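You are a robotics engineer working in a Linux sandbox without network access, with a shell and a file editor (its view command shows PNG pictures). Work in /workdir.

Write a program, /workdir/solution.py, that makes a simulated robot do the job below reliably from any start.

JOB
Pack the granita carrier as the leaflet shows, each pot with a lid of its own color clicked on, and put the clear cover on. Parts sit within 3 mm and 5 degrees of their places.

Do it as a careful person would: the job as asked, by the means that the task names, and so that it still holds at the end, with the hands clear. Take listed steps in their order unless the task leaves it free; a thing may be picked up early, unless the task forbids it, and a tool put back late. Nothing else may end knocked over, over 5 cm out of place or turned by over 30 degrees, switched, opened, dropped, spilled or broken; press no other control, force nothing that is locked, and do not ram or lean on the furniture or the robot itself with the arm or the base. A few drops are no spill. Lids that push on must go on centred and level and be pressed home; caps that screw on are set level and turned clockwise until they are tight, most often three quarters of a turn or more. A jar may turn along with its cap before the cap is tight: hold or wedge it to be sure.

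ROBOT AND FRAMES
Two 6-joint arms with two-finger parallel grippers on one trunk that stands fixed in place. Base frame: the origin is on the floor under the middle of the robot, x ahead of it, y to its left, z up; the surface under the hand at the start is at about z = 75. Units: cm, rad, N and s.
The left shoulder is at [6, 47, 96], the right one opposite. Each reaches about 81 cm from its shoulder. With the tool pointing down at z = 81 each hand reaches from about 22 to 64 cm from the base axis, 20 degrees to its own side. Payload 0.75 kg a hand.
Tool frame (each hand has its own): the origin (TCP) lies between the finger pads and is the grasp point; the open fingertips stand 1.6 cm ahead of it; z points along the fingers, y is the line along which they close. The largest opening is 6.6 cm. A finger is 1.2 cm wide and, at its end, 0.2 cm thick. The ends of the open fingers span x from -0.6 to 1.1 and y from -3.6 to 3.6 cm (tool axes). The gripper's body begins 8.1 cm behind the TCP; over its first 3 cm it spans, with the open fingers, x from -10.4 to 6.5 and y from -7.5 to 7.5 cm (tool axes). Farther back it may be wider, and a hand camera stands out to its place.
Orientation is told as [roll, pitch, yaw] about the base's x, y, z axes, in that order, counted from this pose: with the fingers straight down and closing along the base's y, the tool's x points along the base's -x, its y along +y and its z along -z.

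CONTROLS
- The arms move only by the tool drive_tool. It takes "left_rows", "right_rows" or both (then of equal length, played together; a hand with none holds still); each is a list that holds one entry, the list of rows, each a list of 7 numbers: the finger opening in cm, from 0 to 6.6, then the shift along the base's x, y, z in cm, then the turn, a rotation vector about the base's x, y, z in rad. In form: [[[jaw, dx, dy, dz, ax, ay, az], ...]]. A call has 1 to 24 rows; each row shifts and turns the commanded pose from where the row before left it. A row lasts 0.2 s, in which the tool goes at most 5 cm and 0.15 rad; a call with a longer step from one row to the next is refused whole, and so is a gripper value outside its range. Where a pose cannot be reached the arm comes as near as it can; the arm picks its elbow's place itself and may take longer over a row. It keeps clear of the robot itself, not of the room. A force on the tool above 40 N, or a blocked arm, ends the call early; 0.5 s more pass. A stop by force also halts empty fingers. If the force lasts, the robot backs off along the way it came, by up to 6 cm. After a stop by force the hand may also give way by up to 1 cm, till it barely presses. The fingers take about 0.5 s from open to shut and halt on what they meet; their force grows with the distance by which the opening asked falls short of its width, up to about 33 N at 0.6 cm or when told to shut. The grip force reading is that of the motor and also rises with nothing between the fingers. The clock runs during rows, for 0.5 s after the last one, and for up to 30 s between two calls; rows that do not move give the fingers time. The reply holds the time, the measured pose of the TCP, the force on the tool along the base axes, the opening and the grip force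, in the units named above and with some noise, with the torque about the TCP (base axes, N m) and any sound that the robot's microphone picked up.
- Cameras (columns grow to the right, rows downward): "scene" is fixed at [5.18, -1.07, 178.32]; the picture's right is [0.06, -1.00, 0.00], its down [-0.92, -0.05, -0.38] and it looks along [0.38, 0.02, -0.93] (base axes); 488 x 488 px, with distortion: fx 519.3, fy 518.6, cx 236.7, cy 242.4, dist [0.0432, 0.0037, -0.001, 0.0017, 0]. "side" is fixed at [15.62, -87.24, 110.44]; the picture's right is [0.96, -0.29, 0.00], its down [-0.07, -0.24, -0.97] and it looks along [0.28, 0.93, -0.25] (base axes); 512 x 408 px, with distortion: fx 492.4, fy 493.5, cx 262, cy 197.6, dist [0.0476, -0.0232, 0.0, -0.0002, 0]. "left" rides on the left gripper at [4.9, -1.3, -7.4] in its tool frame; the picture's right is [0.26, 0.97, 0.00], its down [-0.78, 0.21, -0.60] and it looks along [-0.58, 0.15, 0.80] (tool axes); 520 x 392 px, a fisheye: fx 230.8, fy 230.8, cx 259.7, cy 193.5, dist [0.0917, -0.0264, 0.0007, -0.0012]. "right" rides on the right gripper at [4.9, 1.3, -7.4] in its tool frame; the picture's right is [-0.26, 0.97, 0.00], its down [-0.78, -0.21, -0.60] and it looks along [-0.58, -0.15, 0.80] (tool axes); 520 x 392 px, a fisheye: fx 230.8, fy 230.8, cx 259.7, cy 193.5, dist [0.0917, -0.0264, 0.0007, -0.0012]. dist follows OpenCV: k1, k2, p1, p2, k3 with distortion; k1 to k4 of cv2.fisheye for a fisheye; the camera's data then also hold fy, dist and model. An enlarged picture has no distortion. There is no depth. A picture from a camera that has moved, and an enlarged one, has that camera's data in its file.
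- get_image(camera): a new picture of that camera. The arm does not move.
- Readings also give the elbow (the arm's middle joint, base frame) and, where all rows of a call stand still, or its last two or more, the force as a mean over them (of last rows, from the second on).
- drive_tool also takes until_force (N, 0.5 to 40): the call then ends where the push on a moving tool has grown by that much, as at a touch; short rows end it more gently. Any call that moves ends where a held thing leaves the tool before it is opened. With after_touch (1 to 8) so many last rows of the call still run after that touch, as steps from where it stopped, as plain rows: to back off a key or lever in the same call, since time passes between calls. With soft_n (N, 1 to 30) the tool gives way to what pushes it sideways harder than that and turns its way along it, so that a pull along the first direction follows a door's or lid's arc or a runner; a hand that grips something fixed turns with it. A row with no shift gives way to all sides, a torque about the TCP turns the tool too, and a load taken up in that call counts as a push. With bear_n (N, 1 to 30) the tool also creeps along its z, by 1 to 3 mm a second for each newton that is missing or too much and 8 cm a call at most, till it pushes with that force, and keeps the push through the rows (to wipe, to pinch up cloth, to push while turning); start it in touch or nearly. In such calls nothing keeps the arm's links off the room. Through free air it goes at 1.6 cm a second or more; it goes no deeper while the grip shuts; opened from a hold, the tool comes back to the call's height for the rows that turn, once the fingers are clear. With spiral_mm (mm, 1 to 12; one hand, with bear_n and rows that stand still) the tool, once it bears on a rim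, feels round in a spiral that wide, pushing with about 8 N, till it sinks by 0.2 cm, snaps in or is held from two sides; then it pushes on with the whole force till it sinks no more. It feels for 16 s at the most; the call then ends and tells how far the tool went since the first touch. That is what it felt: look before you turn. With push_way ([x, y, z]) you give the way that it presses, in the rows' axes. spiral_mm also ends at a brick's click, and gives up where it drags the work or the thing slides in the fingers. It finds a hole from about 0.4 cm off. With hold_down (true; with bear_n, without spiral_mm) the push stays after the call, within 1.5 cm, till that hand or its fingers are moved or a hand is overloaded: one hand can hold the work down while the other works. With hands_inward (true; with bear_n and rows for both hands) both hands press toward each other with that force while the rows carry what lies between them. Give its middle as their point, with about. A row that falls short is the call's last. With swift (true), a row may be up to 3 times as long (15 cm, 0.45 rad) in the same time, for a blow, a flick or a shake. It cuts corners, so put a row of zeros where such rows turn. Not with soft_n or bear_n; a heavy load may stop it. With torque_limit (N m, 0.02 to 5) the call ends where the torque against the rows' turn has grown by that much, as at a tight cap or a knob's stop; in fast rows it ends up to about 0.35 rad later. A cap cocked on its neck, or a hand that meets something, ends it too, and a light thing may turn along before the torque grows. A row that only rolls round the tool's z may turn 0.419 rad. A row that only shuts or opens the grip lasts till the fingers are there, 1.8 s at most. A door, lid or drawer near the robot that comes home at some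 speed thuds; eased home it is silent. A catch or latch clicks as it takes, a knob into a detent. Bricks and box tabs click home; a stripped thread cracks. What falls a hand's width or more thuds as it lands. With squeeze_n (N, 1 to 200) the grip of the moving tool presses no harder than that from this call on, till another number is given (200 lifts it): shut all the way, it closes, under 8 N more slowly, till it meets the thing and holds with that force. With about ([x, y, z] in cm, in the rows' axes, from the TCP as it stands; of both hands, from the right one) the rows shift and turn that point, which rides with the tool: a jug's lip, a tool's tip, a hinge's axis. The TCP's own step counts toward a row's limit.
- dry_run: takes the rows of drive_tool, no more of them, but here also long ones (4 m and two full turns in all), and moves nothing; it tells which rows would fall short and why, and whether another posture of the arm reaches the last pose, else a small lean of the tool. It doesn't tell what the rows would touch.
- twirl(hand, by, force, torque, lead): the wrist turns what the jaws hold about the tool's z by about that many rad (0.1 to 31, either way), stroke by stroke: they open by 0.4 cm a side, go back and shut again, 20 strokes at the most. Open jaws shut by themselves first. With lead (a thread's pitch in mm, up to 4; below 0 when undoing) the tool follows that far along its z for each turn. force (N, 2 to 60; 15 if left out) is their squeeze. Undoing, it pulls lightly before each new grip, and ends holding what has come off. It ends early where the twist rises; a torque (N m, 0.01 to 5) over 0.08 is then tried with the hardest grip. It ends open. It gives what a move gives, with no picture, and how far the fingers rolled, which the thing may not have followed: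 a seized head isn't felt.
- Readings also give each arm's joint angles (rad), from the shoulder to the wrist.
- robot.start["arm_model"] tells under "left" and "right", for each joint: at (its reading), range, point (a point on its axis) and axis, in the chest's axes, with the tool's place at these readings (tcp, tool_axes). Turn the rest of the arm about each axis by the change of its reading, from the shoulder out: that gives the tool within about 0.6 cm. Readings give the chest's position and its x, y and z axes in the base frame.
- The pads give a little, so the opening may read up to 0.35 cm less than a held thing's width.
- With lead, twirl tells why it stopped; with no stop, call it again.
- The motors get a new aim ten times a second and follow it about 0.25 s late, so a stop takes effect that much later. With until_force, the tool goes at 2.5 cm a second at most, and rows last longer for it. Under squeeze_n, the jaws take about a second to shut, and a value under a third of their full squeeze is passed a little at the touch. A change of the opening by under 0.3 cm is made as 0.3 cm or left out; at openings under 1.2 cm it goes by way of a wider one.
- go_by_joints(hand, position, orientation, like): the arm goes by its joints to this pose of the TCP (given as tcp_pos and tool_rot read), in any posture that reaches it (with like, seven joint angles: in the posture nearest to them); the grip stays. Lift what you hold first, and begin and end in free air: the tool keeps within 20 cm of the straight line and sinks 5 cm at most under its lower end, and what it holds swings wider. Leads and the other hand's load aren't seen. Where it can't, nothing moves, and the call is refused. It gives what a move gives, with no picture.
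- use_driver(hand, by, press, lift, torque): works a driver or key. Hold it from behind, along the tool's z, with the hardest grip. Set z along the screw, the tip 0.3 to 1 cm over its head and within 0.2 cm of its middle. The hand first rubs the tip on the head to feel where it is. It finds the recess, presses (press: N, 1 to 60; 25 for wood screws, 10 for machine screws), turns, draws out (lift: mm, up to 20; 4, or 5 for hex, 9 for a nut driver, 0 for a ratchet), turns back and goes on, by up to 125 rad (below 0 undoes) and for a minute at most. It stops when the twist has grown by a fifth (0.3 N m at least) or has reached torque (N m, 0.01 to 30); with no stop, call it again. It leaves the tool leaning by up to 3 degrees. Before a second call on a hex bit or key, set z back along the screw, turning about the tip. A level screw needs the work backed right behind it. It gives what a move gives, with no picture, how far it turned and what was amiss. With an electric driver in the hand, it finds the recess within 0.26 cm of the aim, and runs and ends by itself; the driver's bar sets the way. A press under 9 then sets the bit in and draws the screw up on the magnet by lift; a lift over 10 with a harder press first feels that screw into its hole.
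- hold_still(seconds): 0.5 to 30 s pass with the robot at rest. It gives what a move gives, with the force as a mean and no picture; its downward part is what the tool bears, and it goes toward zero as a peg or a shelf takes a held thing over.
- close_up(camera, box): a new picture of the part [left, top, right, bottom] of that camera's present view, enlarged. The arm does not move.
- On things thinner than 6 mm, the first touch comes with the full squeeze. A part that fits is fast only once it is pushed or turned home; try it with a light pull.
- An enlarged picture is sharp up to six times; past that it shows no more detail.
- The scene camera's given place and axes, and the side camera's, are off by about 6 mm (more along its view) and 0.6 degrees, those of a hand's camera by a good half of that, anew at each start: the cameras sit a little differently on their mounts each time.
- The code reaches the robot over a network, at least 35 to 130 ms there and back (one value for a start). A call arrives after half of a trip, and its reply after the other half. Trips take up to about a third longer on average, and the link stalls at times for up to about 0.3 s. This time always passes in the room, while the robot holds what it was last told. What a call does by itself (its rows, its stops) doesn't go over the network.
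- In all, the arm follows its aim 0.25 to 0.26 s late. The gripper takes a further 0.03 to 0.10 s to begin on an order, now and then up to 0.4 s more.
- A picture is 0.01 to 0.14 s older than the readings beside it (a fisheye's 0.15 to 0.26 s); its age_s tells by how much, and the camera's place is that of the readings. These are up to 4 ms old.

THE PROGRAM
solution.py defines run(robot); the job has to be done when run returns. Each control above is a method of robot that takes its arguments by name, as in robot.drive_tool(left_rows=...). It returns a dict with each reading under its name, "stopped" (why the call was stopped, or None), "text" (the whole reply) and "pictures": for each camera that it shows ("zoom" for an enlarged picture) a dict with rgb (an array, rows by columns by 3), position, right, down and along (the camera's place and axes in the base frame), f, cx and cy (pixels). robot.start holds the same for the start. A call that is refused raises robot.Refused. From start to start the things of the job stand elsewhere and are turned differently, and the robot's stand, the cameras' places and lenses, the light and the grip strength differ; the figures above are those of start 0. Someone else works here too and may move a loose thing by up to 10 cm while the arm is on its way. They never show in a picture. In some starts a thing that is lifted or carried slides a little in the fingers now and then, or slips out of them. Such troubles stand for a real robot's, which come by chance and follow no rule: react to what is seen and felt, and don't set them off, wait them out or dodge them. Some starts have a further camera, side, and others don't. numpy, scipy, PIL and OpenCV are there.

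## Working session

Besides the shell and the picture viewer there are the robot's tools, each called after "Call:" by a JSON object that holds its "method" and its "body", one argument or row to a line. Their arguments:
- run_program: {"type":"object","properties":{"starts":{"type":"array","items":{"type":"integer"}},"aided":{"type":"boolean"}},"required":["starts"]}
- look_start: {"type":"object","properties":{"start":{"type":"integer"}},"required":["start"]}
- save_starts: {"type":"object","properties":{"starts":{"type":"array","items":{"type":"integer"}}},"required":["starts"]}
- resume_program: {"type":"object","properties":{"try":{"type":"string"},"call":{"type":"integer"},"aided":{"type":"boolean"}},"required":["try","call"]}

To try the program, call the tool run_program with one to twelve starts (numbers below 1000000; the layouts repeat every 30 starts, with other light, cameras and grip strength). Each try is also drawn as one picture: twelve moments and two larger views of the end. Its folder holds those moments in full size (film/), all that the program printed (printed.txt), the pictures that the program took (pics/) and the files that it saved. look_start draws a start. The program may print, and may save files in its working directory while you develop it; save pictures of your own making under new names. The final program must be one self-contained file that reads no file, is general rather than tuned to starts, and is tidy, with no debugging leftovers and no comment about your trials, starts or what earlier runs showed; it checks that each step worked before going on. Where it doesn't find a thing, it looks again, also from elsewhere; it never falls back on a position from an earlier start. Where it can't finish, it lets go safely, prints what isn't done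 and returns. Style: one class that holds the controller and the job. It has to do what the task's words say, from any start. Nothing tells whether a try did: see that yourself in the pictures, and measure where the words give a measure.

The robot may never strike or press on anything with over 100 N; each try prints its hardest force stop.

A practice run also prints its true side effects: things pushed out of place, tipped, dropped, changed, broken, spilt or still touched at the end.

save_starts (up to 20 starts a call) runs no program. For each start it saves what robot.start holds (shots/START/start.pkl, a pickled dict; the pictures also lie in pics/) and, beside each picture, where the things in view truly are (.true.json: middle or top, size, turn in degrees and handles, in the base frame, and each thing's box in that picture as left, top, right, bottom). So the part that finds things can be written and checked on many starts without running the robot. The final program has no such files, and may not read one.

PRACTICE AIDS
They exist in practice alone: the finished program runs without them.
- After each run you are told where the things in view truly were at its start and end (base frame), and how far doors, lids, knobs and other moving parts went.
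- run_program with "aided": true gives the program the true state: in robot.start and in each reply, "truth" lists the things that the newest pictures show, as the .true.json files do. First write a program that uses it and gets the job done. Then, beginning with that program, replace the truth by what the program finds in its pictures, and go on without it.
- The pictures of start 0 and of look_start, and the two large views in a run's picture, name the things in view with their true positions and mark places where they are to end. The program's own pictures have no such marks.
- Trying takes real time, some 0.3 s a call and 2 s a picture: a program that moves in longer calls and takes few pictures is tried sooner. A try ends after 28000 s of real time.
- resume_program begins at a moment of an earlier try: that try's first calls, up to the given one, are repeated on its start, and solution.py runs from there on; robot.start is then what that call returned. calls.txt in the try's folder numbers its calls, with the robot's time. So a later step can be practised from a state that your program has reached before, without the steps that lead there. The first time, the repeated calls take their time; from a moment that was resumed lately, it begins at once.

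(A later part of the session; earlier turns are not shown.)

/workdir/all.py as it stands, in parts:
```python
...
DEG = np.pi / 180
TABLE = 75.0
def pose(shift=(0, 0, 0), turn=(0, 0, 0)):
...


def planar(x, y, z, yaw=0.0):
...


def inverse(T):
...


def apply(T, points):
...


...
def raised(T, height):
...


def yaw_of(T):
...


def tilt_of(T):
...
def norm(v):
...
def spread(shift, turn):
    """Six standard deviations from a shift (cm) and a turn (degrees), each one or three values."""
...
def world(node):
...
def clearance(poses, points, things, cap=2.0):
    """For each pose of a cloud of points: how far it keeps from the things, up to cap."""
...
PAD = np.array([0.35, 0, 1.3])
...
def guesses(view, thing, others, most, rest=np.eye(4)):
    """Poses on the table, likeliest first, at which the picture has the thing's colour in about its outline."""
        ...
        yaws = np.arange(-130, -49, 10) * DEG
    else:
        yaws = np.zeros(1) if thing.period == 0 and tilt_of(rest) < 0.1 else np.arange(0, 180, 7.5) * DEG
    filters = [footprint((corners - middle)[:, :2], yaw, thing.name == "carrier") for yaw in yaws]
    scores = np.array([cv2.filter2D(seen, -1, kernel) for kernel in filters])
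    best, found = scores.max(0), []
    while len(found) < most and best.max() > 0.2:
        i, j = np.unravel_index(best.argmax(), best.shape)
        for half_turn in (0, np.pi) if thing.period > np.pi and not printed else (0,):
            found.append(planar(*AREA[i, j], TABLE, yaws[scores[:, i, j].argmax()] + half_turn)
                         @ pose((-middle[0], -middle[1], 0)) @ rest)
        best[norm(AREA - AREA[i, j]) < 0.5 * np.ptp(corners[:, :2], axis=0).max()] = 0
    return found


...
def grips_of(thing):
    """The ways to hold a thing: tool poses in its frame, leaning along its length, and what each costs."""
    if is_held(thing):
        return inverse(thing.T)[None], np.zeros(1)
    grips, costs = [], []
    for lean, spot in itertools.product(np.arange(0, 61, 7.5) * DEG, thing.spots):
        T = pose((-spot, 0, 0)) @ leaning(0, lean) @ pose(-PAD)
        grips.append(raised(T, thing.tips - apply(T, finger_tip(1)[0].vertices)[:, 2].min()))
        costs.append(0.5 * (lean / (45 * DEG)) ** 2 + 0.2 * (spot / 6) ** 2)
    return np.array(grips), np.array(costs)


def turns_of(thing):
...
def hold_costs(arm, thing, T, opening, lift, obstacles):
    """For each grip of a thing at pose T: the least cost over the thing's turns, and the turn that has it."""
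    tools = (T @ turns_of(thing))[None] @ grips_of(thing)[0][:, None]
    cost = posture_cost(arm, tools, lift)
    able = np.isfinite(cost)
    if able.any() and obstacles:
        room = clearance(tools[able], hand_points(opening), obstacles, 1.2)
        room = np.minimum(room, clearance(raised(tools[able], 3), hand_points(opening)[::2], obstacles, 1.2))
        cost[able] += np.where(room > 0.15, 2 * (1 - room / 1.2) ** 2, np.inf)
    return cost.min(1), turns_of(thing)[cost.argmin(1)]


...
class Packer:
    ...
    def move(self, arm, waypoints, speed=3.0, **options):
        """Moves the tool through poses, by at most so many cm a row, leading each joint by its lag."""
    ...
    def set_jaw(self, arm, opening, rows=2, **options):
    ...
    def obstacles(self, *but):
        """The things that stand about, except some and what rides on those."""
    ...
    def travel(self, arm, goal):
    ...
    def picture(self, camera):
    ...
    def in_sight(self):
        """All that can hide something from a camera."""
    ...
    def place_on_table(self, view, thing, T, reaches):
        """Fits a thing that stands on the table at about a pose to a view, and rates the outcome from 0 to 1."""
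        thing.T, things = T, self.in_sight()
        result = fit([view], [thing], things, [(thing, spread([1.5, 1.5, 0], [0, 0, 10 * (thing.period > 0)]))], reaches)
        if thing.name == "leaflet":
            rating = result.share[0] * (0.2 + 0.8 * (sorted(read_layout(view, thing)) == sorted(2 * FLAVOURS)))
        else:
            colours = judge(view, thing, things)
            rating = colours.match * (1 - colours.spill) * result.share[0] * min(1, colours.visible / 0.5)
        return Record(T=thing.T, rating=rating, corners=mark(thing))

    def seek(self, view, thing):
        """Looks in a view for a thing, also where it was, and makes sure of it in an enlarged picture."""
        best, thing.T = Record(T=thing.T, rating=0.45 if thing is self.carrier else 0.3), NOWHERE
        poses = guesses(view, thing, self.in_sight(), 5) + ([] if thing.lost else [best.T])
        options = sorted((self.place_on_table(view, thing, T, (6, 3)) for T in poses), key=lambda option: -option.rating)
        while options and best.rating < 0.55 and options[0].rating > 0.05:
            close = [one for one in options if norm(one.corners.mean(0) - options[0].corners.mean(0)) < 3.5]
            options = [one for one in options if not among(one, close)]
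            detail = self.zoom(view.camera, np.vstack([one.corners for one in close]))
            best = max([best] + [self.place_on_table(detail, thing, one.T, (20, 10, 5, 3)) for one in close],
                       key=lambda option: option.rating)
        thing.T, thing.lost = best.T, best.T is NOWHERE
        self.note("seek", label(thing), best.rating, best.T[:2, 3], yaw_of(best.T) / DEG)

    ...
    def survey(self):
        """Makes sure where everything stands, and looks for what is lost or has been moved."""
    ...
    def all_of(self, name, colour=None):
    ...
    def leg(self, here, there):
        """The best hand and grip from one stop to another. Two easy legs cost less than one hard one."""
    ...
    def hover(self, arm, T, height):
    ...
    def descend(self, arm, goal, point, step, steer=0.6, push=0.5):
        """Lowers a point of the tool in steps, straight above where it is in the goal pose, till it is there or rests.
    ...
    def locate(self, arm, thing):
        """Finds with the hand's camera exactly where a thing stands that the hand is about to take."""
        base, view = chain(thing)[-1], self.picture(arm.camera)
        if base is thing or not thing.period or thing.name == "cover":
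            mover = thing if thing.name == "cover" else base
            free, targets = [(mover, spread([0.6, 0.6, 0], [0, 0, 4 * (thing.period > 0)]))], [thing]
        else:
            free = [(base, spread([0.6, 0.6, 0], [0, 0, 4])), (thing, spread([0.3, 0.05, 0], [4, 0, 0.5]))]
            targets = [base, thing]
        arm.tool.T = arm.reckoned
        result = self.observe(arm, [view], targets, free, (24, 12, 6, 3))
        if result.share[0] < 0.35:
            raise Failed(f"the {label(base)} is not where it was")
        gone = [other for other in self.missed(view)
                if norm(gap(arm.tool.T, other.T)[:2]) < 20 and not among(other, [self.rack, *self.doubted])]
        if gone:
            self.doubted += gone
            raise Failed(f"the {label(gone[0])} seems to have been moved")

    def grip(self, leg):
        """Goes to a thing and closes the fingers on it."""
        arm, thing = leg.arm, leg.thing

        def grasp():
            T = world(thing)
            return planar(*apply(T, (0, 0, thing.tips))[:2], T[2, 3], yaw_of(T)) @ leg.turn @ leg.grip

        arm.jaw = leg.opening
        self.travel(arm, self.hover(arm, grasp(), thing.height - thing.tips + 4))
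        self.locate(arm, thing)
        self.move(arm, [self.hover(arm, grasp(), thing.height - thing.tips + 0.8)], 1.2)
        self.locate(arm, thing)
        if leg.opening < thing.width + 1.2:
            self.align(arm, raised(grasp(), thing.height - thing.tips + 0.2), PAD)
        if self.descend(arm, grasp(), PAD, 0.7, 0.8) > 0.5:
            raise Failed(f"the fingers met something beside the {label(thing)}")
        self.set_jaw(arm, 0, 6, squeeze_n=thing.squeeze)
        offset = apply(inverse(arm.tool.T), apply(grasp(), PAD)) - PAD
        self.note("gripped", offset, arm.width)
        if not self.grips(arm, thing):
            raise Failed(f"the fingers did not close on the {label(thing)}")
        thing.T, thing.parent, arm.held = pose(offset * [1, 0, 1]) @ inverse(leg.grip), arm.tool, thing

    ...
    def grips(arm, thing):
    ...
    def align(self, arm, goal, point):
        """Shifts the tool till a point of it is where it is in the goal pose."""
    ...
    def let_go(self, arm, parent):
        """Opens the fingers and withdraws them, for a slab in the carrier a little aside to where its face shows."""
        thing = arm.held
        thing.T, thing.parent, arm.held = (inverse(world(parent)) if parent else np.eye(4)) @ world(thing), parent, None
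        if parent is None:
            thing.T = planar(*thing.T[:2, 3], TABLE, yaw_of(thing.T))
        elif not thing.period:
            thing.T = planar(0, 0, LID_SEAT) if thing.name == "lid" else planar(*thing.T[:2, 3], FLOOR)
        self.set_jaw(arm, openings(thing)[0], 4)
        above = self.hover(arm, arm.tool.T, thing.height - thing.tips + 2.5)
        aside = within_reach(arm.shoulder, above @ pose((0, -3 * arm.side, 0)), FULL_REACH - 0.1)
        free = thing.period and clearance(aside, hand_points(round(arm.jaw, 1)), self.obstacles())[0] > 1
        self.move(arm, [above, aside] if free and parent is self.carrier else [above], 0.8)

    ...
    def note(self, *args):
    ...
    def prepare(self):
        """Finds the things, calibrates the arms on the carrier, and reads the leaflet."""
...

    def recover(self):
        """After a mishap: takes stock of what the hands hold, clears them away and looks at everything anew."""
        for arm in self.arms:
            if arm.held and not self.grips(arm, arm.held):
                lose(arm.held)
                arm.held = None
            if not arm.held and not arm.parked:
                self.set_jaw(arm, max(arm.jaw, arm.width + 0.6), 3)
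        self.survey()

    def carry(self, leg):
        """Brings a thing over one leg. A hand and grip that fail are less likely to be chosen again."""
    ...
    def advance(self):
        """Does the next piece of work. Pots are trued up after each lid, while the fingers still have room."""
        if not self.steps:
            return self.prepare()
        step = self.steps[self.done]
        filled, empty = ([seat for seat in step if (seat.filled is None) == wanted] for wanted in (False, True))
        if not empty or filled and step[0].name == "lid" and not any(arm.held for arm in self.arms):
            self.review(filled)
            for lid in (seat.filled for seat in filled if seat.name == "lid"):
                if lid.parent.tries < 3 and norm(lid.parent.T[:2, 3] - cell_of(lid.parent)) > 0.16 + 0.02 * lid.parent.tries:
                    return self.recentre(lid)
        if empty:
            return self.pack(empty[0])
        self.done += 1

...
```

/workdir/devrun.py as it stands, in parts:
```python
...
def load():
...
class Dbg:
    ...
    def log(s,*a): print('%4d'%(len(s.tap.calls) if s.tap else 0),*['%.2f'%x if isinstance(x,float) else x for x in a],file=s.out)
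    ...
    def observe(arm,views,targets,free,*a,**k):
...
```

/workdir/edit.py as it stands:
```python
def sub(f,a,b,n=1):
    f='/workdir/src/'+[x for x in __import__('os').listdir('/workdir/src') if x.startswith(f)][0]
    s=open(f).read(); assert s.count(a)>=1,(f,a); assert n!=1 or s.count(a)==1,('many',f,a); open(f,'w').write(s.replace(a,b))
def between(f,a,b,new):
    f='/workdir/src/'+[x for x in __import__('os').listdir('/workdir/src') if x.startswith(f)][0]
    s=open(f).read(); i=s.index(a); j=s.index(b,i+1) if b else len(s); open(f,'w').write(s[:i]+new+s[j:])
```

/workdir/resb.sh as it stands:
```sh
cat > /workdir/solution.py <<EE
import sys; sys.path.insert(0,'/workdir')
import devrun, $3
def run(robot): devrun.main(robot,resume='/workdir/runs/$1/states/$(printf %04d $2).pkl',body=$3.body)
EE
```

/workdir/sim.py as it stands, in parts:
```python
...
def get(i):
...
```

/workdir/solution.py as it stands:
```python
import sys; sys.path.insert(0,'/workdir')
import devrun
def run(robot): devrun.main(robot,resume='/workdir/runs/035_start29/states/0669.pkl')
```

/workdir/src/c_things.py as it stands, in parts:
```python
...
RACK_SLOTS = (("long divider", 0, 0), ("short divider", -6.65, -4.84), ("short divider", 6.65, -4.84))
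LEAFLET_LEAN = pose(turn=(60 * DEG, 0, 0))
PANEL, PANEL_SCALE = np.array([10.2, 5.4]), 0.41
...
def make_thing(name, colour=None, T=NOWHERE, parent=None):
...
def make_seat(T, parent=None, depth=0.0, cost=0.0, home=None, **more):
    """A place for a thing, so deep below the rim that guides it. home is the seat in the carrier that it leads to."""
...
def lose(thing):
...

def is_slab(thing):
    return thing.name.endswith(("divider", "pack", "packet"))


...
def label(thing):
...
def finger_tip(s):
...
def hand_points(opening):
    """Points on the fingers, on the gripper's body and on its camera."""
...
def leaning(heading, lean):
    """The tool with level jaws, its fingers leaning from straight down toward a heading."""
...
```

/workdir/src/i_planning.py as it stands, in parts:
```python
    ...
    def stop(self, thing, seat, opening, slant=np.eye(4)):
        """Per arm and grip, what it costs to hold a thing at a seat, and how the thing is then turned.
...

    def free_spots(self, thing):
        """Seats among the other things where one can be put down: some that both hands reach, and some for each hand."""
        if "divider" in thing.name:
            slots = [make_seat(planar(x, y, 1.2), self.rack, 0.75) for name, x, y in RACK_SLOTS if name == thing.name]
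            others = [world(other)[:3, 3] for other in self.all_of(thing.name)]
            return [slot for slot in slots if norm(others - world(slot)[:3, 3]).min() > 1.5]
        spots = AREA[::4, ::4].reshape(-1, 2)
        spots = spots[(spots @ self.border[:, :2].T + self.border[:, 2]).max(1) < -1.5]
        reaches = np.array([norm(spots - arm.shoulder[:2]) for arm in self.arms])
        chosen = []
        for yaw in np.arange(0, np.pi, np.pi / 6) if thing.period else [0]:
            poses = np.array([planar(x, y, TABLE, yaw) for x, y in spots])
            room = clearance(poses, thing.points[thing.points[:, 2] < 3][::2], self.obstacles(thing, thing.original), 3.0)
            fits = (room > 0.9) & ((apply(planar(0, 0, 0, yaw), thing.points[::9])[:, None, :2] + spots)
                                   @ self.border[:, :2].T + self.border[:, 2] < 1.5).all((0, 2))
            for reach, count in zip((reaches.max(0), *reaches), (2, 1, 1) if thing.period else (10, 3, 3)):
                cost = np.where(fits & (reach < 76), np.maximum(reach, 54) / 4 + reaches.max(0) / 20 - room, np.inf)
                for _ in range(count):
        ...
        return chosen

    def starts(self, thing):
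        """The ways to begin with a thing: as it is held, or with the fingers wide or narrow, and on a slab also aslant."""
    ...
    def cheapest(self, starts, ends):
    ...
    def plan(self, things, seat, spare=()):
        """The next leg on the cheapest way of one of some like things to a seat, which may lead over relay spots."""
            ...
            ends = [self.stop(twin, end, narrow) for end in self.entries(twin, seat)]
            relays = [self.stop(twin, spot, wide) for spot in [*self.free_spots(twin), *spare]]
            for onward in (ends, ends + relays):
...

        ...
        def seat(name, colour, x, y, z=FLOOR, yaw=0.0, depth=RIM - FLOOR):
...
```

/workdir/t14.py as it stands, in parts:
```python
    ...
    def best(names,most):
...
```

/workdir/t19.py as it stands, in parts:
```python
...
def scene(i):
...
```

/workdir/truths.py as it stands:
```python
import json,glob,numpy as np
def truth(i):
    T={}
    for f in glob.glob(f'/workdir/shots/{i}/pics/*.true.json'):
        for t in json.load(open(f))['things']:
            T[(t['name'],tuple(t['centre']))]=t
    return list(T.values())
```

```bash
cd /workdir && for f in runs/0{27,28,30,35}_start*/log.txt; do n=$(grep -nE "slipped out|held thing|thud" $f | head -1 | cut -d: -f1); [ -z "$n" ] && continue; echo "== $f"; head -$n $f | grep -E " leg " | tail -1 | cut -c1-100; tail -n +$n $f | grep -E "STOP|FAILED|seek|SOUND| leg " | head -6 | cut -c1-140; done
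```

```text
== runs/027_start4/log.txt
 578 leg yellow pot left 30.42 4.50 [48.  -1.2 75. ]
 580 FAILED the yellow pot has slipped out
 585 seek yellow pot 0.92 [48.78 -3.54] -0.00
 585 leg yellow pot right 45.00 3.33 [62.48 -2.29 76.  ]
 612 leg yellow pot right 37.50 1.12 [56.01 -7.76 76.  ]
 638 leg green pot left 37.50 2.17 [48.   0.4 75. ]
 662 leg green pot right 37.50 1.38 [56.5  -1.79 76.  ]
== runs/028_start5/log.txt
 568 leg yellow pot right 30.00 6.02 [52.43 -7.84 76.  ]
 581    STOP stopped in row 6 (right hand): the held thing left the tool; the commanded pose is now the measured one
 582 FAILED the yellow pot has slipped out
 587 seek yellow pot 0.90 [36.98  9.95] 0.00
 587 leg yellow pot right 45.00 8.91 [52.43 -7.84 76.  ]
 619 leg green pot left 60.00 16.88 [36.8 10.  75. ]
 644 leg green pot right 30.00 5.23 [46.55 -8.91 76.  ]
== runs/030_start2/log.txt
 424 leg red pot right 22.50 6.92 [ 55.41 -11.48  76.  ]
 438    STOP stopped in row 6 (right hand): the held thing left the tool; the commanded pose is now the measured one
 439 FAILED the red pot has slipped out
 445 seek carrier 0.78 [58.98 -5.16] -85.07
 446 seek red pot 0.92 [35.74 -0.15] 0.00
 446 leg red pot right 37.50 10.11 [ 55.41 -11.49  76.  ]
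 475 leg red pot left 37.50 16.01 [35.2 10.  75. ]
== runs/030_start20/log.txt
 236 leg freezer pack right 22.50 4.70 [50.6  -8.24 76.  ]
 248    STOP stopped in row 6 (right hand): the held thing left the tool; the commanded pose is now the measured one
 249 FAILED the freezer pack has slipped out
 254 seek carrier 0.77 [51.66  1.96] -89.74
 255 seek freezer pack 0.67 [ 54.49 -13.8 ] 173.39
 255 leg freezer pack right 15.00 4.72 [50.6  -8.24 76.  ]
 293 leg freezer pack right 15.00 9.23 [40.   0.4 75. ]
== runs/030_start24/log.txt
 959 leg cover right 22.50 5.27 [52.05 -5.05 78.2 ]
 971    STOP stopped in row 5 (right hand): the held thing left the tool; the commanded pose is now the measured one
 971 FAILED the right arm was stopped on its way: stopped in row 5 (right hand): the held thing left the tool; the commanded pose is now the
 976 seek carrier 0.47 [52.05 -5.05] -96.83
 977 seek cover 0.94 [ 49.44 -35.06] 176.81
 977 leg cover right 52.50 8.58 [52.05 -5.05 78.2 ]
== runs/035_start25/log.txt
 524 leg yellow pot right 37.50 7.76 [56.24 -1.55 76.  ]
 536    STOP stopped in row 6 (right hand): the held thing left the tool; the commanded pose is now the measured one
 537 FAILED the yellow pot has slipped out
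 542 seek carrier 0.75 [54.93 -7.71] -84.48
 543 seek yellow pot 0.83 [40.31  3.02] 0.00
 543 leg yellow pot right 22.50 12.57 [41.6 -7.6 75. ]
 560 leg yellow pot right 22.50 12.30 [40.   3.6 75. ]
== runs/035_start28/log.txt
 532 leg green pot left 30.00 7.01 [49.97  3.65 76.  ]
 542    STOP stopped in row 8 (left hand): the held thing left the tool; the commanded pose is now the measured one
 542    SOUND heard: thud
 542 FAILED the left arm was stopped on its way: stopped in row 8 (left hand): the held thing left the tool; the commanded pose is now the m
 548 seek carrier 0.60 [53.44 -2.73] -95.87
 549 seek green pot 0.94 [57.38 31.25] -0.00
 549 leg green pot left 15.00 10.58 [49.97  3.66 76.  ]
== runs/035_start33/log.txt
 193 leg freezer pack right 22.50 4.81 [52.85 -7.91 76.  ]
 205    STOP stopped in row 5 (right hand): the held thing left the tool; the commanded pose is now the measured one
 205 FAILED the right arm was stopped on its way: stopped in row 5 (right hand): the held thing left the tool; the commanded pose is now the
 210 seek carrier 0.85 [54.39  2.24] -92.44
 211 seek freezer pack 0.86 [ 56.41 -14.05] 164.98
 211 leg freezer pack right 15.00 5.07 [52.86 -7.91 76.  ]
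 255 leg freezer pack right 15.00 9.52 [41.6 -1.2 75. ]
```

```bash
cd /workdir && cat t34.py; cat sim.py | head -50; python3 - <<'E'
import json,glob
for s in range(30):
    t=json.load(open(glob.glob(f'/workdir/shots/{s}/pics/*scene.true.json')[0]))
    t=t if isinstance(t,list) else t.get('things',t)
    c=[x for x in t if 'carrier base' in str(x)][0]
    print(s,c.get('middle')[:2],c.get('turn',c.get('turned')),end=' | ')
print(c)
E
```

```text
from off import *
P=load('030_start21',490)
for a in P.arms: a.offsets=np.zeros(6)
def feas(x,y,yaw):
    P.carrier.T=planar(x,y,75,yaw*DEG); P.leaflet.T=planar(max(67,x+9),y,75,-np.pi/2); P.things=[P.carrier,P.leaflet]; bad=''
    for step in P.list_seats(['red']*6):
        for seat in step:
            twin=make_thing(seat.name,seat.colour); n=openings(twin)[0]
            c=min((P.stop(twin,e,n).cost+grips_of(twin)[1]).min() for e in P.entries(twin,seat))
            if not np.isfinite(c): bad+=dict(pot='p',lid='l',cover='c').get(seat.name,seat.name[:2])
            twin.T,twin.parent=seat.T,P.carrier; P.things.append(twin)
    return bad or '.'
for yaw in (-90,90):
    for x in (57,60,63): print(yaw,x,' '.join('%-10s'%feas(x,y,yaw) for y in (-16,-8,-4,0,4,8)))
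"""offline planner test"""
from off import *
from truths import truth
NM={'carrier base':'carrier','granita pot':'pot','pot lid':'lid','carrier cover':'cover'}
class Fake:
    def __init__(s,st): s.start=st
def setup(i):
    st=pickle.load(open(f'shots/{i}/start.pkl','rb')); P=Packer(Fake(st)); v=make_view(st['pictures']['scene'],P.scene); v.tint=P.scene.tint=table_tint(v)
    f='shots/%d/world.pkl'%i
    tr=truth(i); used=[]
    def colour(t):
        uv=pixels(v,np.array([[*t['centre'][:2],t['foot_top_z'][1]]])); u,w=np.clip(uv[0].round().astype(int),3,484)
        h=hues(v)[w-3:w+4,u-3:u+4].ravel(); h=h[np.isin(h,[PAINTS.index(c) for c in FLAVOURS])]
        return PAINTS[np.bincount(h).argmax()] if len(h) else None
    later=[]
    for t in tr:
        n=NM.get(t['name'],t['name'])
        if 'divider' in n: continue
        T=planar(*t['centre'][:2],t['foot_top_z'][0],t['yaw']*DEG); c=colour(t) if n in('pot','lid') else None
        th=[x for x in P.all_of(n,c) if x.lost]
        if n in('pot','lid') and (c is None or not th): later.append((n,T)); continue
        if th: th[0].T,th[0].lost=T,False
    for n,T in later:
        th=[x for x in P.all_of(n) if x.lost]
        if th: th[0].T,th[0].lost=T,False
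    ld=[t for t in tr if t['name']=='long divider'][0]; sd=[t for t in tr if t['name']=='short divider'][0]
    T=planar(*ld['centre'][:2],TABLE,ld['yaw']*DEG)
    if apply(inverse(T),sd['centre'])[1]>0: T=T@planar(0,0,0,np.pi)
    P.rack.T,P.rack.lost=T,False
    R=[P.place_on_table(v,P.leaflet,T,(6,3)) for T in guesses(v,P.leaflet,P.in_sight(),6)]
    best=max(R,key=lambda r:r.rating,default=None)
    P.leaflet.T=best.T if best and best.rating>.4 else planar(P.carrier.T[0,3]+14.4,P.carrier.T[1,3],75,-np.pi/2); P.leaflet.lost=False
    P.zoom=lambda *a:v
    for t in P.things:
        if t.lost: P.seek(v,t)
    hidden=[label(t) for t in P.things if t.lost]
    for t in P.things:
        if t.lost:
            near=np.mean([x.T[:2,3] for x in P.all_of('lid') if not x.lost],0); sp=AREA[::3,::3].reshape(-1,2); sp=sp[norm(sp-near)<25]
            room=clearance(np.array([planar(*p,TABLE) for p in sp]),t.points,P.obstacles(t),3); sp=sp[room>1.5]
            t.T,t.lost=planar(*sp[norm(sp-near).argmin()],TABLE),False
    P.note_=(best.rating if best else 0,hidden)
    P.footprints=np.vstack([apply(t.T,t.points[t.points[:,2]<1]) for t in P.things if t.parent is None])[:,:2]; P.border=ConvexHull(P.footprints).equations; P.steps=P.list_seats(['yellow','red','green','green','yellow','red'])
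    return P
def get(i):
    f='shots/%d/world.pkl'%i
    st=pickle.load(open(f'shots/{i}/start.pkl','rb'))
    if not os.path.exists(f):
        P=setup(i); pickle.dump(([(t.T,t.lost) for t in P.things],P.note_),open(f,'wb'))
    Ts,note=pickle.load(open(f,'rb')); P=Packer(Fake(st)); P.note_=noteTraceback (most recent call last):
  File "<stdin>", line 6, in <module>
TypeError: 'NoneType' object is not subscriptable
```

```bash
cd /workdir && python3 - <<'E'
from truths import truth
for s in range(30):
    c=[t for t in truth(s) if t['name']=='carrier base'][0]; print('%d:(%.0f,%.0f,%.0f)'%(s,*c['centre'][:2],c['yaw']),end=' ')
E
echo; python3 - <<'E'
from edit import *
between('i_','''        """The poses in which a thing can be let go for its seat''','''        for tilt in (8, 14, 20)''','''        """The poses in which a thing can be let go for its seat: in it, a pot a little higher, a slab tilted in its mouth."""
        yield seat
        for height in (0.6, 1.2) if thing.name == "pot" else ():
            yield make_seat(raised(seat.T, height), seat.parent, seat.depth - height, cost=1 + height, home=seat)
''')
E
sed -i 's/for x in (57,60,63)/for x in (57,59,61,63,66)/' t34.py; time python3 t34.py
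```

```text
0:(52,-5,-99) 1:(50,-2,-90) 2:(58,-6,-85) 3:(54,2,-93) 4:(60,-8,-95) 5:(51,-14,-79) 6:(55,-14,-87) 7:(49,-15,-91) 8:(52,2,-93) 9:(54,-15,-99) 10:(53,-14,-82) 11:(52,-2,-96) 12:(56,-4,-86) 13:(51,-4,-94) 14:(51,-3,-90) 15:(54,-5,-94) 16:(58,-9,-89) 17:(52,-1,-94) 18:(49,-6,89) 19:(54,-2,-82) 20:(51,2,-90) 21:(52,-0,-90) 22:(50,-1,-88) 23:(53,-1,-92) 24:(52,-5,-97) 25:(55,-8,-84) 26:(53,-4,-90) 27:(50,-3,-89) 28:(53,-3,-96) 29:(60,-8,-95) 
-90 57 .          .          .          .          .          .         
-90 59 .          .          .          c          .          .         
-90 61 .          .          lc         lospc      c          .         
-90 63 .          splc       loshspplc  lospppllc  loshspc    spc       
-90 66 lospc      lospppllc  loshspppllllc loshshspppplllc loshspppllc losppllc  
90 57 .          .          .          .          .          .         
90 59 .          .          l          loc        .          .         
90 61 .          l          loshplc    loppllc    loshplc    .         
90 63 .          lolc       loshpplllc loppplllc  loshppllc  loc       
90 66 lolc       loshpplllc loshpppllllllc loshshppppplllllc loshpppllllc loshppllc 
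real	1m46.837s
user	1m44.558s
sys	0m0.597s
```

```bash
cd /workdir && for r in 024_start5 025_start5 026_start5; do echo == $r; ls runs/$r/states | tr '\n' ' '; grep -E "FAILED|STOP|thud|seek .* pot" runs/$r/log.txt | head -5 | cut -c1-130; cat runs/$r/solution.py | tail -1; done; ls runs | head -30 | tr '\n' ' '
```

```text
== 024_start5
0581.pkl 0636.pkl 0696.pkl 0754.pkl 0775.pkl 0854.pkl def run(robot): devrun.main(robot,resume='/workdir/runs/023_start5/states/0581.pkl',body=body)
== 025_start5
0581.pkl 0584.pkl 0621.pkl 0661.pkl 0707.pkl 0728.pkl 0770.pkl 0803.pkl 0841.pkl 0861.pkl 0864.pkl 0894.pkl def run(robot): devrun.main(robot,resume='/workdir/runs/023_start5/states/0581.pkl',body=body)
== 026_start5
def run(robot): devrun.main(robot,resume='/workdir/runs/025_start5/states/0770.pkl',body=body)
003_start0 004_start0 005_start1 005_start8 006_start0 007_start0 007_start3 008_start5 009_start5 010_start5 011_start6 012_start0 012_start2 013_start0 013_start5 014_start5 015_start5 016_start5 017_start5 018_start5 019_start5 020_start5 021_start0 021_start3 022_start0 022_start5 023_start5 024_start5 025_start5 026_start5 
```

```bash
cd /workdir && for f in runs/0{20,21,22,23}_start*/log.txt runs/027_start*/log.txt runs/028_start*/log.txt; do g=$(grep -E "FAILED|thud|held thing" $f | head -3 | cut -c1-90 | tr '\n' ';'); [ -n "$g" ] && echo "$f $g"; done; cat runs/028_start5/printed.txt; ls runs/028_start5/states | tr '\n' ' '; grep -E "FAILED|STOP|thud|seek .* pot" runs/028_start5/log.txt | tail -12 | cut -c1-130
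```

```text
runs/020_start5/log.txt  226    STOP stopped in row 5 (right hand): the held thing left the tool; the commanded po;program.Failed: the right arm was stopped on its way: stopped in row 5 (right hand): the h;
runs/022_start0/log.txt  243 FAILED the short divider did not go down; 308 FAILED the short divider did not go down; 419 FAILED the short divider did not go down;
runs/022_start5/log.txt   70 FAILED the long divider, or something near it, is not where it was; 153 FAILED the short divider, or something near it, is not where it was; 161 FAILED the short divider, or something near it, is not where it was;
runs/023_start5/log.txt  102    STOP stopped in row 7 (right hand): the held thing left the tool; the commanded po; 102 FAILED the right arm was stopped on its way: stopped in row 7 (right hand): the held ;program.Failed: the right arm was stopped on its way: stopped in row 7 (right hand): the h;
runs/027_start0/log.txt  387 FAILED the green pot did not go into place; 529 FAILED the yellow pot did not go into place; 564 FAILED the yellow pot is not where it was;
runs/027_start1/log.txt  232 FAILED no hand can bring the freezer pack to its place; 236 FAILED no hand can bring the freezer pack to its place; 237 FAILED no hand can bring the freezer pack to its place;
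runs/027_start2/log.txt  211 FAILED the short divider did not go into place; 285 FAILED no hand can bring the freezer pack to its place; 289 FAILED no hand can bring the freezer pack to its place;
runs/027_start4/log.txt  574 FAILED the yellow pot did not go into place; 580 FAILED the yellow pot has slipped out;
runs/028_start0/log.txt  208 FAILED the short divider did not go into place; 646 FAILED the green lid is not where it was;
runs/028_start11/log.txt  549 FAILED the rack seems to have been moved; 559 FAILED the red lid is not where it was; 759 FAILED the yellow lid or its place is not where it should be;
runs/028_start2/log.txt  441 FAILED the freezer pack or its place is not where it should be; 446 FAILED the freezer pack or its place is not where it should be; 451 FAILED the freezer pack or its place is not where it should be;
runs/028_start5/log.txt  581    STOP stopped in row 6 (right hand): the held thing left the tool; the commanded po; 582 FAILED the yellow pot has slipped out;
runs/028_start7/log.txt  722 FAILED the yellow lid or its place is not where it should be;
runs/028_start8/log.txt  893 FAILED the rack seems to have been moved; 908 FAILED the carrier and the leaflet are not both to be found; 921 FAILED the carrier and the leaflet are not both to be found;
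runs/028_start9/log.txt   55 FAILED the leaflet can't be read;  69 FAILED the leaflet can't be read;  80 FAILED the leaflet can't be read;
0000.pkl 0067.pkl 0106.pkl 0110.pkl 0207.pkl 0245.pkl 0248.pkl 0288.pkl 0326.pkl 0329.pkl 0359.pkl 0363.pkl 0390.pkl 0412.pkl 0441.pkl 0464.pkl 0493.pkl 0514.pkl 0546.pkl 0568.pkl 0587.pkl 0619.pkl 0644.pkl 0673.pkl 0676.pkl 0711.pkl 0746.pkl 0785.pkl 0806.pkl 0844.pkl 0865.pkl 0914.pkl 0960.pkl 0963.pkl 0998.pkl   19 seek red pot 0.93 [58.   11.45] 0.00
  20 seek green pot 0.86 [48.43  9.15] -0.00
  22 seek yellow pot 0.90 [48.77 27.53] 0.00
  23 seek red pot 0.88 [59.93 21.85] -0.00
  24 seek green pot 0.85 [73.1  19.68] -0.00
  26 seek yellow pot 0.89 [59.34 29.66] -0.00
 581    STOP stopped in row 6 (right hand): the held thing left the tool; the commanded pose is now the measured one
 582 FAILED the yellow pot has slipped out
 587 seek yellow pot 0.90 [36.98  9.95] 0.00
```

```bash
cd /workdir && for r in 020_start5 023_start5; do echo == $r; cat runs/$r/solution.py | tail -1; grep -E " leg |PACK|STOP" runs/$r/log.txt | tail -3 | cut -c1-130; tail -3 runs/$r/calls.txt; ls runs/$r/states | tr '\n' ' '; ls runs/$r/film | tail -1; done; python3 mont.py 2 1.0 $(ls runs/020_start5/film/* | tail -1) $(ls runs/023_start5/film/* | tail -1)
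```

```text
== 020_start5
def run(robot): devrun.main(robot,resume='/workdir/runs/013_start5/states/0066.pkl')
 216 leg green pot right 45.00 2.38 [ 54.73 -19.6   76.  ]
 226    STOP stopped in row 5 (right hand): the held thing left the tool; the commanded pose is now the measured one
    n=base+len(D.tap.calls); pickle.dump((state(P),P._lenses),open('states/%04d.pkl'%n,'wb')); D.log('PACK',a[0].name,a[0].colour,
290 384.7 s drive_tool
291 386.5 s drive_tool
292 388.2 s drive_tool
0066.pkl 0103.pkl 0140.pkl 0176.pkl 0214.pkl 0252.pkl 0282.pkl 11_388s.png
== 023_start5
def run(robot): devrun.main(robot,resume='/workdir/runs/022_start5/states/0516.pkl')
  88 leg yellow pot right 30.00 1.24 [52.56 -7.8  76.  ]
 102    STOP stopped in row 7 (right hand): the held thing left the tool; the commanded pose is now the measured one
 130     n=base+len(D.tap.calls); pickle.dump((state(P),P._lenses),open('states/%04d.pkl'%n,'wb')); D.log('PACK',a[0].name,a[0].co
644 881.7 s get_image
645 882.3 s close_up
646 882.7 s close_up
0516.pkl 0538.pkl 0581.pkl 0604.pkl 11_883s.png
```

View /workdir/pics/m.png

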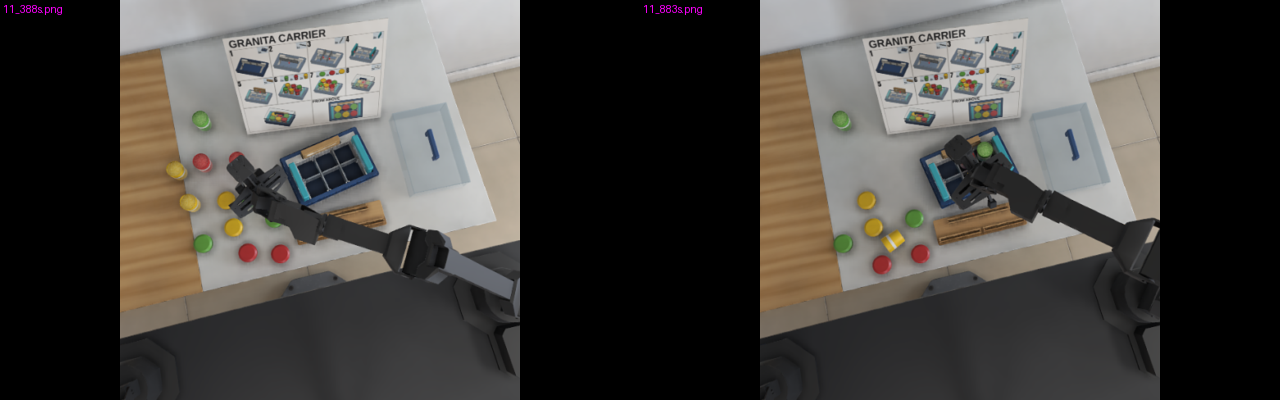

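```bash
cd /workdir && python3 - <<'E'
from edit import *
sub('c_','''LEAFLET_LEAN =''','''POT_LYING = pose((0, 0, 2.11), (0, 87.5 * DEG, 0))
LEAFLET_LEAN =''')
sub('c_','''def is_slab(thing):''','''def is_lying(thing):
    return tilt_of(world(thing)) > 60 * DEG


def sliding(thing, shift, turn):
    """The spread, in its own axes, of a thing that may have slid and turned on the table."""
    upward = abs(world(thing)[2, :3]) > 0.7
    return spread(shift * ~upward, turn * upward * [1, 1, thing.period > 0])


def is_slab(thing):''')
sub('e_','if thing.period > np.pi and not printed else (0,)','if thing.period > np.pi and not printed or tilt_of(rest) > 0.1 else (0,)')
sub('h_','[(thing, spread([1.5, 1.5, 0], [0, 0, 10 * (thing.period > 0)]))]','[(thing, sliding(thing, 1.5, 10))]')
sub('h_','''        options = sorted(''','''        if thing.name == "pot" and self.steps:
            poses += guesses(view, thing, self.in_sight(), 3, POT_LYING)
        options = sorted(''')
sub('h_','''"""Looks in a view for a thing, also where it was, and makes sure of it in an enlarged picture."""''','''"""Looks in a view for a thing, also where it was or fallen over, and makes sure of it in an enlarged picture."""''')
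sub('h_','self.note("seek", label(thing), best.rating,','self.note("seek", label(thing), is_lying(thing), best.rating,')
sub('j_','[(mover, spread([0.6, 0.6, 0], [0, 0, 4 * (thing.period > 0)]))], [thing]','[(mover, sliding(mover, 0.6, 4 * (mover is thing)))], [thing]')
sub('j_','[(base, spread([0.6, 0.6, 0], [0, 0, 4])), (thing','[(base, sliding(base, 0.6, 4)), (thing')
between('j_','        def grasp():','        if self.descend(arm, grasp()','''        def grasp():
            T = world(thing)
            upright = planar(*apply(T, (0, 0, thing.tips))[:2], T[2, 3], yaw_of(T))
            return (T if is_lying(thing) else upright) @ leg.turn @ leg.grip

        arm.jaw, depth = leg.opening, 2.9 if is_lying(thing) else thing.height - thing.tips
        self.travel(arm, self.hover(arm, grasp(), depth + 4))
        self.locate(arm, thing)
        self.move(arm, [self.hover(arm, grasp(), depth + 0.8)], 1.2)
        self.locate(arm, thing)
        if leg.opening < thing.width + 1.2:
            self.align(arm, raised(grasp(), depth + 0.2), PAD)
''')
sub('f_','''    able = np.isfinite(cost)
''','''    cost[(tools[..., 2, :3] @ hand_points(opening).T + tools[..., 2, 3:]).min(-1) < TABLE + 0.2] = np.inf
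    able = np.isfinite(cost)
''')
E
cat > t44.py <<'E'
from off import *
P=load('035_start25',524); seat=[s for s in P.steps[4] if s.filled is None][0]; pot=[p for p in P.all_of('pot') if p.parent is None][0]
for p in P.all_of('lid'): lose(p)
print([ (p.T[:2,3]) for p in P.all_of('pot') if p.parent is None])
for x,y in ((40,5),(48,10),(58,15),(70,22),(58,32),(42,30)):
    row=''
    for yaw in range(0,360,20):
        pot.T=planar(x,y,TABLE,yaw*DEG)@pose((-2.7,0,0))@POT_LYING
        c=np.min([s.cost+grips_of(pot)[1] for s in P.starts(pot)],axis=(0,2)); row+='%4s'%(''.join(h for h,v in zip('LR',c) if np.isfinite(v)) or '-')
    print(x,y,row)
E
time python3 t44.py
```

```text
[array([53.03, 12.83]), array([40.05,  3.44])]
40 5    -   -   L   L   L   L   L  LR  LR   -   -   -   -   R   R   -   -   -
48 10    -   L   L   L   L   L   L   L   L   L   L  LR   -   -   -   -   -   -
58 15    -   -   L   L   L   L   L   L   L   L   L   L   L   -   -   -   -   -
70 22    -   -   -   -   L   L   L   L   L   L   L   L   L   -   -   -   -   -
58 32    -   -   L   L   L   L   L   L   L   L   L   L   L   L   L   L   -   -
42 30    L   L   L   L   L   L   L   L   L   L   L   L   L   L   L   L   L   L
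real	0m13.651s
user	0m13.239s
sys	0m0.183s
```

```bash
cd /workdir && python3 - <<'E'
from edit import *
sub('c_','POT_LYING = pose((0, 0, 2.11), (0, 87.5 * DEG, 0))','POT_LYING = pose((-2.7, 0, 2.11), (0, 87.5 * DEG, 0))')
between('f_','''    grips, costs = [], []''','''    return np.array(grips)''','''    grips, costs = [], []
    leans = np.r_[0:61:7.5, 75:136:15] if thing.name == "pot" else np.r_[0:61:7.5]
    ends = finger_tip(1)[0].vertices[finger_tip(1)[0].vertices[:, 2] > 0]
    for lean, spot in itertools.product(leans, thing.spots):
        T = pose((-spot, 0, 0)) @ leaning(0, lean * DEG) @ pose(-PAD)
        grips.append(raised(T, thing.tips - apply(T, ends)[:, 2].min()))
        costs.append(0.5 * (min(lean, 60) / 45) ** 2 + 0.2 * (spot / 6) ** 2)
''')
sub('f_','''leaning along its length, and what each costs."""''','''leaning along its length, and what each costs.

    A pot that has fallen over can also be taken from its side or its foot.
    """''')
sub('i_','def free_spots(self, thing):','def free_spots(self, thing, lying=False):')
between('i_','''        chosen = []
        for yaw''','''                cost = np.where(fits''','''        rests = [planar(0, 0, 0, yaw) for yaw in np.arange(6 if thing.period else 1) * np.pi / 6]
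        rests += [planar(0, 0, 0, yaw) @ POT_LYING for yaw in np.arange(6 * lying) * np.pi / 3]
        chosen = []
        for rest in rests:
            poses, points = np.array([pose((x, y, TABLE)) @ rest for x, y in spots]), apply(rest, thing.points)
            room = clearance(poses, thing.points[points[:, 2] < 3][::2], self.obstacles(thing, thing.original), 3.0)
            beyond = (points[::9, None, :2] + spots) @ self.border[:, :2].T + self.border[:, 2]
            fits = (room > 0.9) & (beyond < 1.5).all((0, 2))
            for reach, count in zip((reaches.max(0), *reaches), (2, 1, 1) if thing.period or tilt_of(rest) else (10, 3, 3)):
''')
sub('i_','self.free_spots(twin), *spare','self.free_spots(twin, all(map(is_lying, things))), *spare')
between('j_','''        if parent is None:
            thing.T = planar(*thing.T[:2, 3], TABLE, yaw_of''','''        elif not thing.period:''','''        if is_lying(thing):
            thing.T = planar(*apply(thing.T, (0, 0, 2.7))[:2], TABLE, np.arctan2(*thing.T[1::-1, 2])) @ POT_LYING
        elif parent is None:
            thing.T = planar(*thing.T[:2, 3], TABLE, yaw_of(thing.T))
''')
sub('j_','above = self.hover(arm, arm.tool.T, thing.height - thing.tips + 2.5)','above = self.hover(arm, arm.tool.T, grip_depth(thing) + 2.5)')
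sub('j_','leg.opening, 2.9 if is_lying(thing) else thing.height - thing.tips','leg.opening, grip_depth(thing)')
sub('c_','''def sliding(''','''def grip_depth(thing):
    """How far below a thing's top the fingers reach."""
    return 2.9 if is_lying(thing) else thing.height - thing.tips


def sliding(''')
E
cat > t44.py <<'E'
from off import *
P=load('035_start25',524); seat=[s for s in P.steps[4] if s.filled is None][0]; pot=[p for p in P.all_of('pot') if p.parent is None][0]
lose([p for p in P.all_of('pot') if p.parent is None][1])
for x,y in ((48,10),(58,15),(70,22),(58,32)):
    row=''
    for yaw in range(0,360,40):
        pot.T=planar(x,y,TABLE,yaw*DEG)@POT_LYING
        t=time.time(); l=P.plan([pot],seat); row+=' %s%.0f/%s(%.0f)'%(l.arm.hand[0],np.arccos(-l.grip[2,2])/DEG,'seat' if l.end.home else 'lie' if is_lying(l.end) else 'up',l.cost)
    print(x,y,row,'%.1f'%(time.time()-t))
E
time python3 t44.py
```

```text
48 10  l90/lie(14) l52/lie(13) l45/up(13) l52/lie(14) l52/lie(14) l52/lie(14) l75/lie(14) l90/lie(14) l105/lie(14) 13.1
58 15  l105/lie(14) l75/lie(14) l45/up(13) l52/lie(14) l52/lie(14) l45/up(13) l75/lie(14) l90/lie(14) l105/lie(15) 13.3
70 22  l120/lie(18) l105/lie(17) l75/lie(16) l45/up(13) l52/lie(14) l45/up(14) l75/lie(17) l105/lie(17) l120/lie(18) 12.4
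58 32  l90/lie(14) l75/lie(14) l45/seat(13) l45/up(13) l45/lie(14) l45/up(13) l45/up(13) l75/lie(14) l90/lie(14) 12.7
real	7m41.733s
user	7m27.522s
sys	0m4.595s
```

```bash
cd /workdir && python3 - <<'E'
from edit import *
sub('k_','''    def recover(self):''','''    def draw_near(self):
        """Pulls the carrier a little nearer by its front wall, which is held like a divider."""
        self.carrier.tries += 1
        side = np.sign(apply(inverse(self.carrier.T), (0, 0, TABLE))[1])
        pulls = np.array([pose(length * side * self.carrier.T[:3, 1]) for length in np.arange(0.5, 4.1, 0.5)])
        free = np.cumprod(clearance(pulls @ self.carrier.T, self.carrier.points, self.obstacles(self.carrier)) > 0.5).sum()
        wall = make_thing("long divider", None, planar(0, 7.4 * side, 1.9), self.carrier)
        here = self.stop(wall, make_seat(world(wall), depth=2.0), 2.8)
        leg = self.leg(here, here)
        self.note("draw", free, leg.cost)
        if free and np.isfinite(leg.cost):
            arm, grasp = leg.arm, world(wall) @ leg.turn @ leg.grip
            arm.jaw = leg.opening
            self.travel(arm, self.hover(arm, grasp, 4))
            self.observe(arm, [self.picture(arm.camera)], [self.carrier], [(self.carrier, SHIFTING)], (20, 10, 5))
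            grasp = world(wall) @ leg.turn @ leg.grip
            if self.descend(arm, grasp, PAD, 0.7, 0.8) < 0.5:
                self.set_jaw(arm, 0, 6, squeeze_n=15)
                self.move(arm, [pulls[free - 1] @ arm.tool.T], 0.4)
                self.carrier.T = pulls[free - 1] @ self.carrier.T
                self.set_jaw(arm, leg.opening, 4)
            self.move(arm, [self.hover(arm, arm.tool.T, 4)], 0.8)
            self.survey()

    def recover(self):''')
sub('k_','''            return self.prepare()
''','''            return self.prepare()
        idle = not any(arm.held for arm in self.arms)
        if idle and not self.carrier.tries and min(norm(self.carrier.T[:2, 3] - arm.shoulder[:2]) for arm in self.arms) > 68:
            return self.draw_near()
''')
sub('k_','''"lid" and not any(arm.held for arm in self.arms):''','''"lid" and idle:''')
E
ls runs/030_start21/states | tr '\n' ' '; grep -E "FAILED|seek carrier" runs/030_start21/log.txt | head -5
```

```text
0000.pkl 0065.pkl 0130.pkl 0172.pkl 0175.pkl 0218.pkl 0293.pkl 0296.pkl 0340.pkl 0361.pkl 0406.pkl 0409.pkl 0486.pkl 0490.pkl 0510.pkl 0548.pkl 0558.pkl 0591.pkl 0612.pkl 0642.pkl 0648.pkl 0650.pkl 0652.pkl 0654.pkl 0656.pkl 0658.pkl 0660.pkl   12 seek carrier 0.90 [52.75  0.39] -90.07
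  65 FAILED the carrier has moved
  75 seek carrier 0.89 [59.23  0.57] -89.73
 552 FAILED the green lid seems to have been moved
 558 seek carrier 0.78 [59.13 -0.1 ] -88.81
```

```bash
cd /workdir && cat > exp3.py <<'E'
import numpy as np
def body(G,P,D):
    g=G['Record'](**G)
    while P.done<4:
        try: P.advance()
        except G['Failed'] as e: D.log('FAILED',e); P.recover()
    pots=[p for p in P.all_of('pot') if p.parent is None]; pots.sort(key=lambda p:p.T[0,3])
    def lay(pot,yaws,far):
        spots=[g.make_seat(g.planar(*pot.T[:2,3]+d,75,y*g.DEG)@g.POT_LYING,depth=1.) for y in yaws for d in ((0,0),(2,0),(-2,0),(0,2),(0,-2),(3,3),(-3,-3),(3,-3),(-3,3))]
        spots=[s for s in spots if g.clearance(s.T,pot.points,P.obstacles(pot))[0]>.5]
        leg=P.cheapest(P.starts(pot),[P.stop(pot,s,6.6) for s in spots]); D.log('LAY',leg.cost)
        if np.isfinite(leg.cost): P.carry(leg)
    for pot,yaws in ((pots[0],[[60,90,120]]),(pots[5],[[150,180]]),(pots[3],[[90,120,150,200],[-30,0]])):
        for y in yaws:
            try: lay(pot,y,0)
            except G['Failed'] as e: D.log('FAILED',e); P.recover()
    for p in pots:
        p.relays=0
        if g.is_lying(p): D.log('LYING',p.colour,g.apply(p.T,(0,0,2.7)),np.arctan2(*p.T[1::-1,2])/g.DEG); g.lose(p)
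    P.recover(); P.run()
E
bash resb.sh 030_start21 130 exp3
```

```text
(no output)
```

Call:
{"method": "resume_program", "body": {
  "try": "030_start21",
  "call": 130
}}

```text
start 21: the program ran to its end; ended at 1872 s after 1053 calls; force stops 0; side effects: none; picture: runs/037_start21/film.png
truly, at the start (base frame, cm): carrier base middle [52.4, -0.5, 77.1], turned -90.0 degrees; long divider middle [32.6, -2.1, 77.8], turned -91.0 degrees; short divider middle [28.0, 4.6, 77.8], turned -91.0 degrees; freezer pack middle [33.5, -21.0, 78.1], turned 11.0 degrees; short divider middle [27.7, -8.5, 77.8], turned -91.0 degrees; freezer pack middle [50.5, -18.2, 78.1], turned 2.0 degrees; spoon packet middle [28.8, -39.7, 77.8], turned -72.0 degrees; granita pot middle [49.4, 25.3, 77.7], turned -40.0 degrees; granita pot middle [62.9, 17.7, 77.7], turned 93.0 degrees; granita pot middle [57.4, 40.5, 77.7], turned 95.0 degrees; granita pot middle [50.7, 16.8, 77.7], turned -89.0 degrees; granita pot middle [72.7, 36.1, 77.7], turned 122.0 degrees; granita pot middle [58.6, 28.9, 77.7], turned -8.0 degrees; carrier cover middle [47.5, -37.6, 79.3], turned -1.0 degrees; pot lid middle [49.2, 39.6, 75.8], turned -56.0 degrees; pot lid middle [32.0, 19.5, 75.8], turned -71.0 degrees
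truly, at the end (base frame, cm): carrier base middle [56.1, -1.5, 77.1], turned -92.0 degrees; long divider middle [55.1, -1.5, 77.6], turned -92.0 degrees; short divider middle [55.0, -4.5, 77.6], turned 178.0 degrees; freezer pack middle [55.1, 8.7, 79.1], turned 179.0 degrees; short divider middle [55.2, 1.5, 77.6], turned -2.0 degrees; freezer pack middle [54.9, -11.6, 79.1], turned -1.0 degrees; spoon packet middle [62.2, -1.7, 78.8], turned 88.0 degrees; granita pot middle [58.3, 4.4, 78.7], turned -34.0 degrees; granita pot middle [58.0, -1.5, 78.7], turned 121.0 degrees; granita pot middle [57.9, -7.5, 78.7], turned 43.0 degrees; granita pot middle [52.3, 4.7, 78.7], turned -100.0 degrees; granita pot middle [52.0, -1.3, 78.7], turned 179.0 degrees; granita pot middle [51.9, -7.3, 78.7], turned -96.0 degrees; carrier cover middle [56.3, -1.4, 82.5], turned 88.0 degrees; pot lid middle [58.3, 4.4, 81.7], turned -26.0 degrees; pot lid middle [58.0, -1.5, 81.7], turned 7.0 degrees
```

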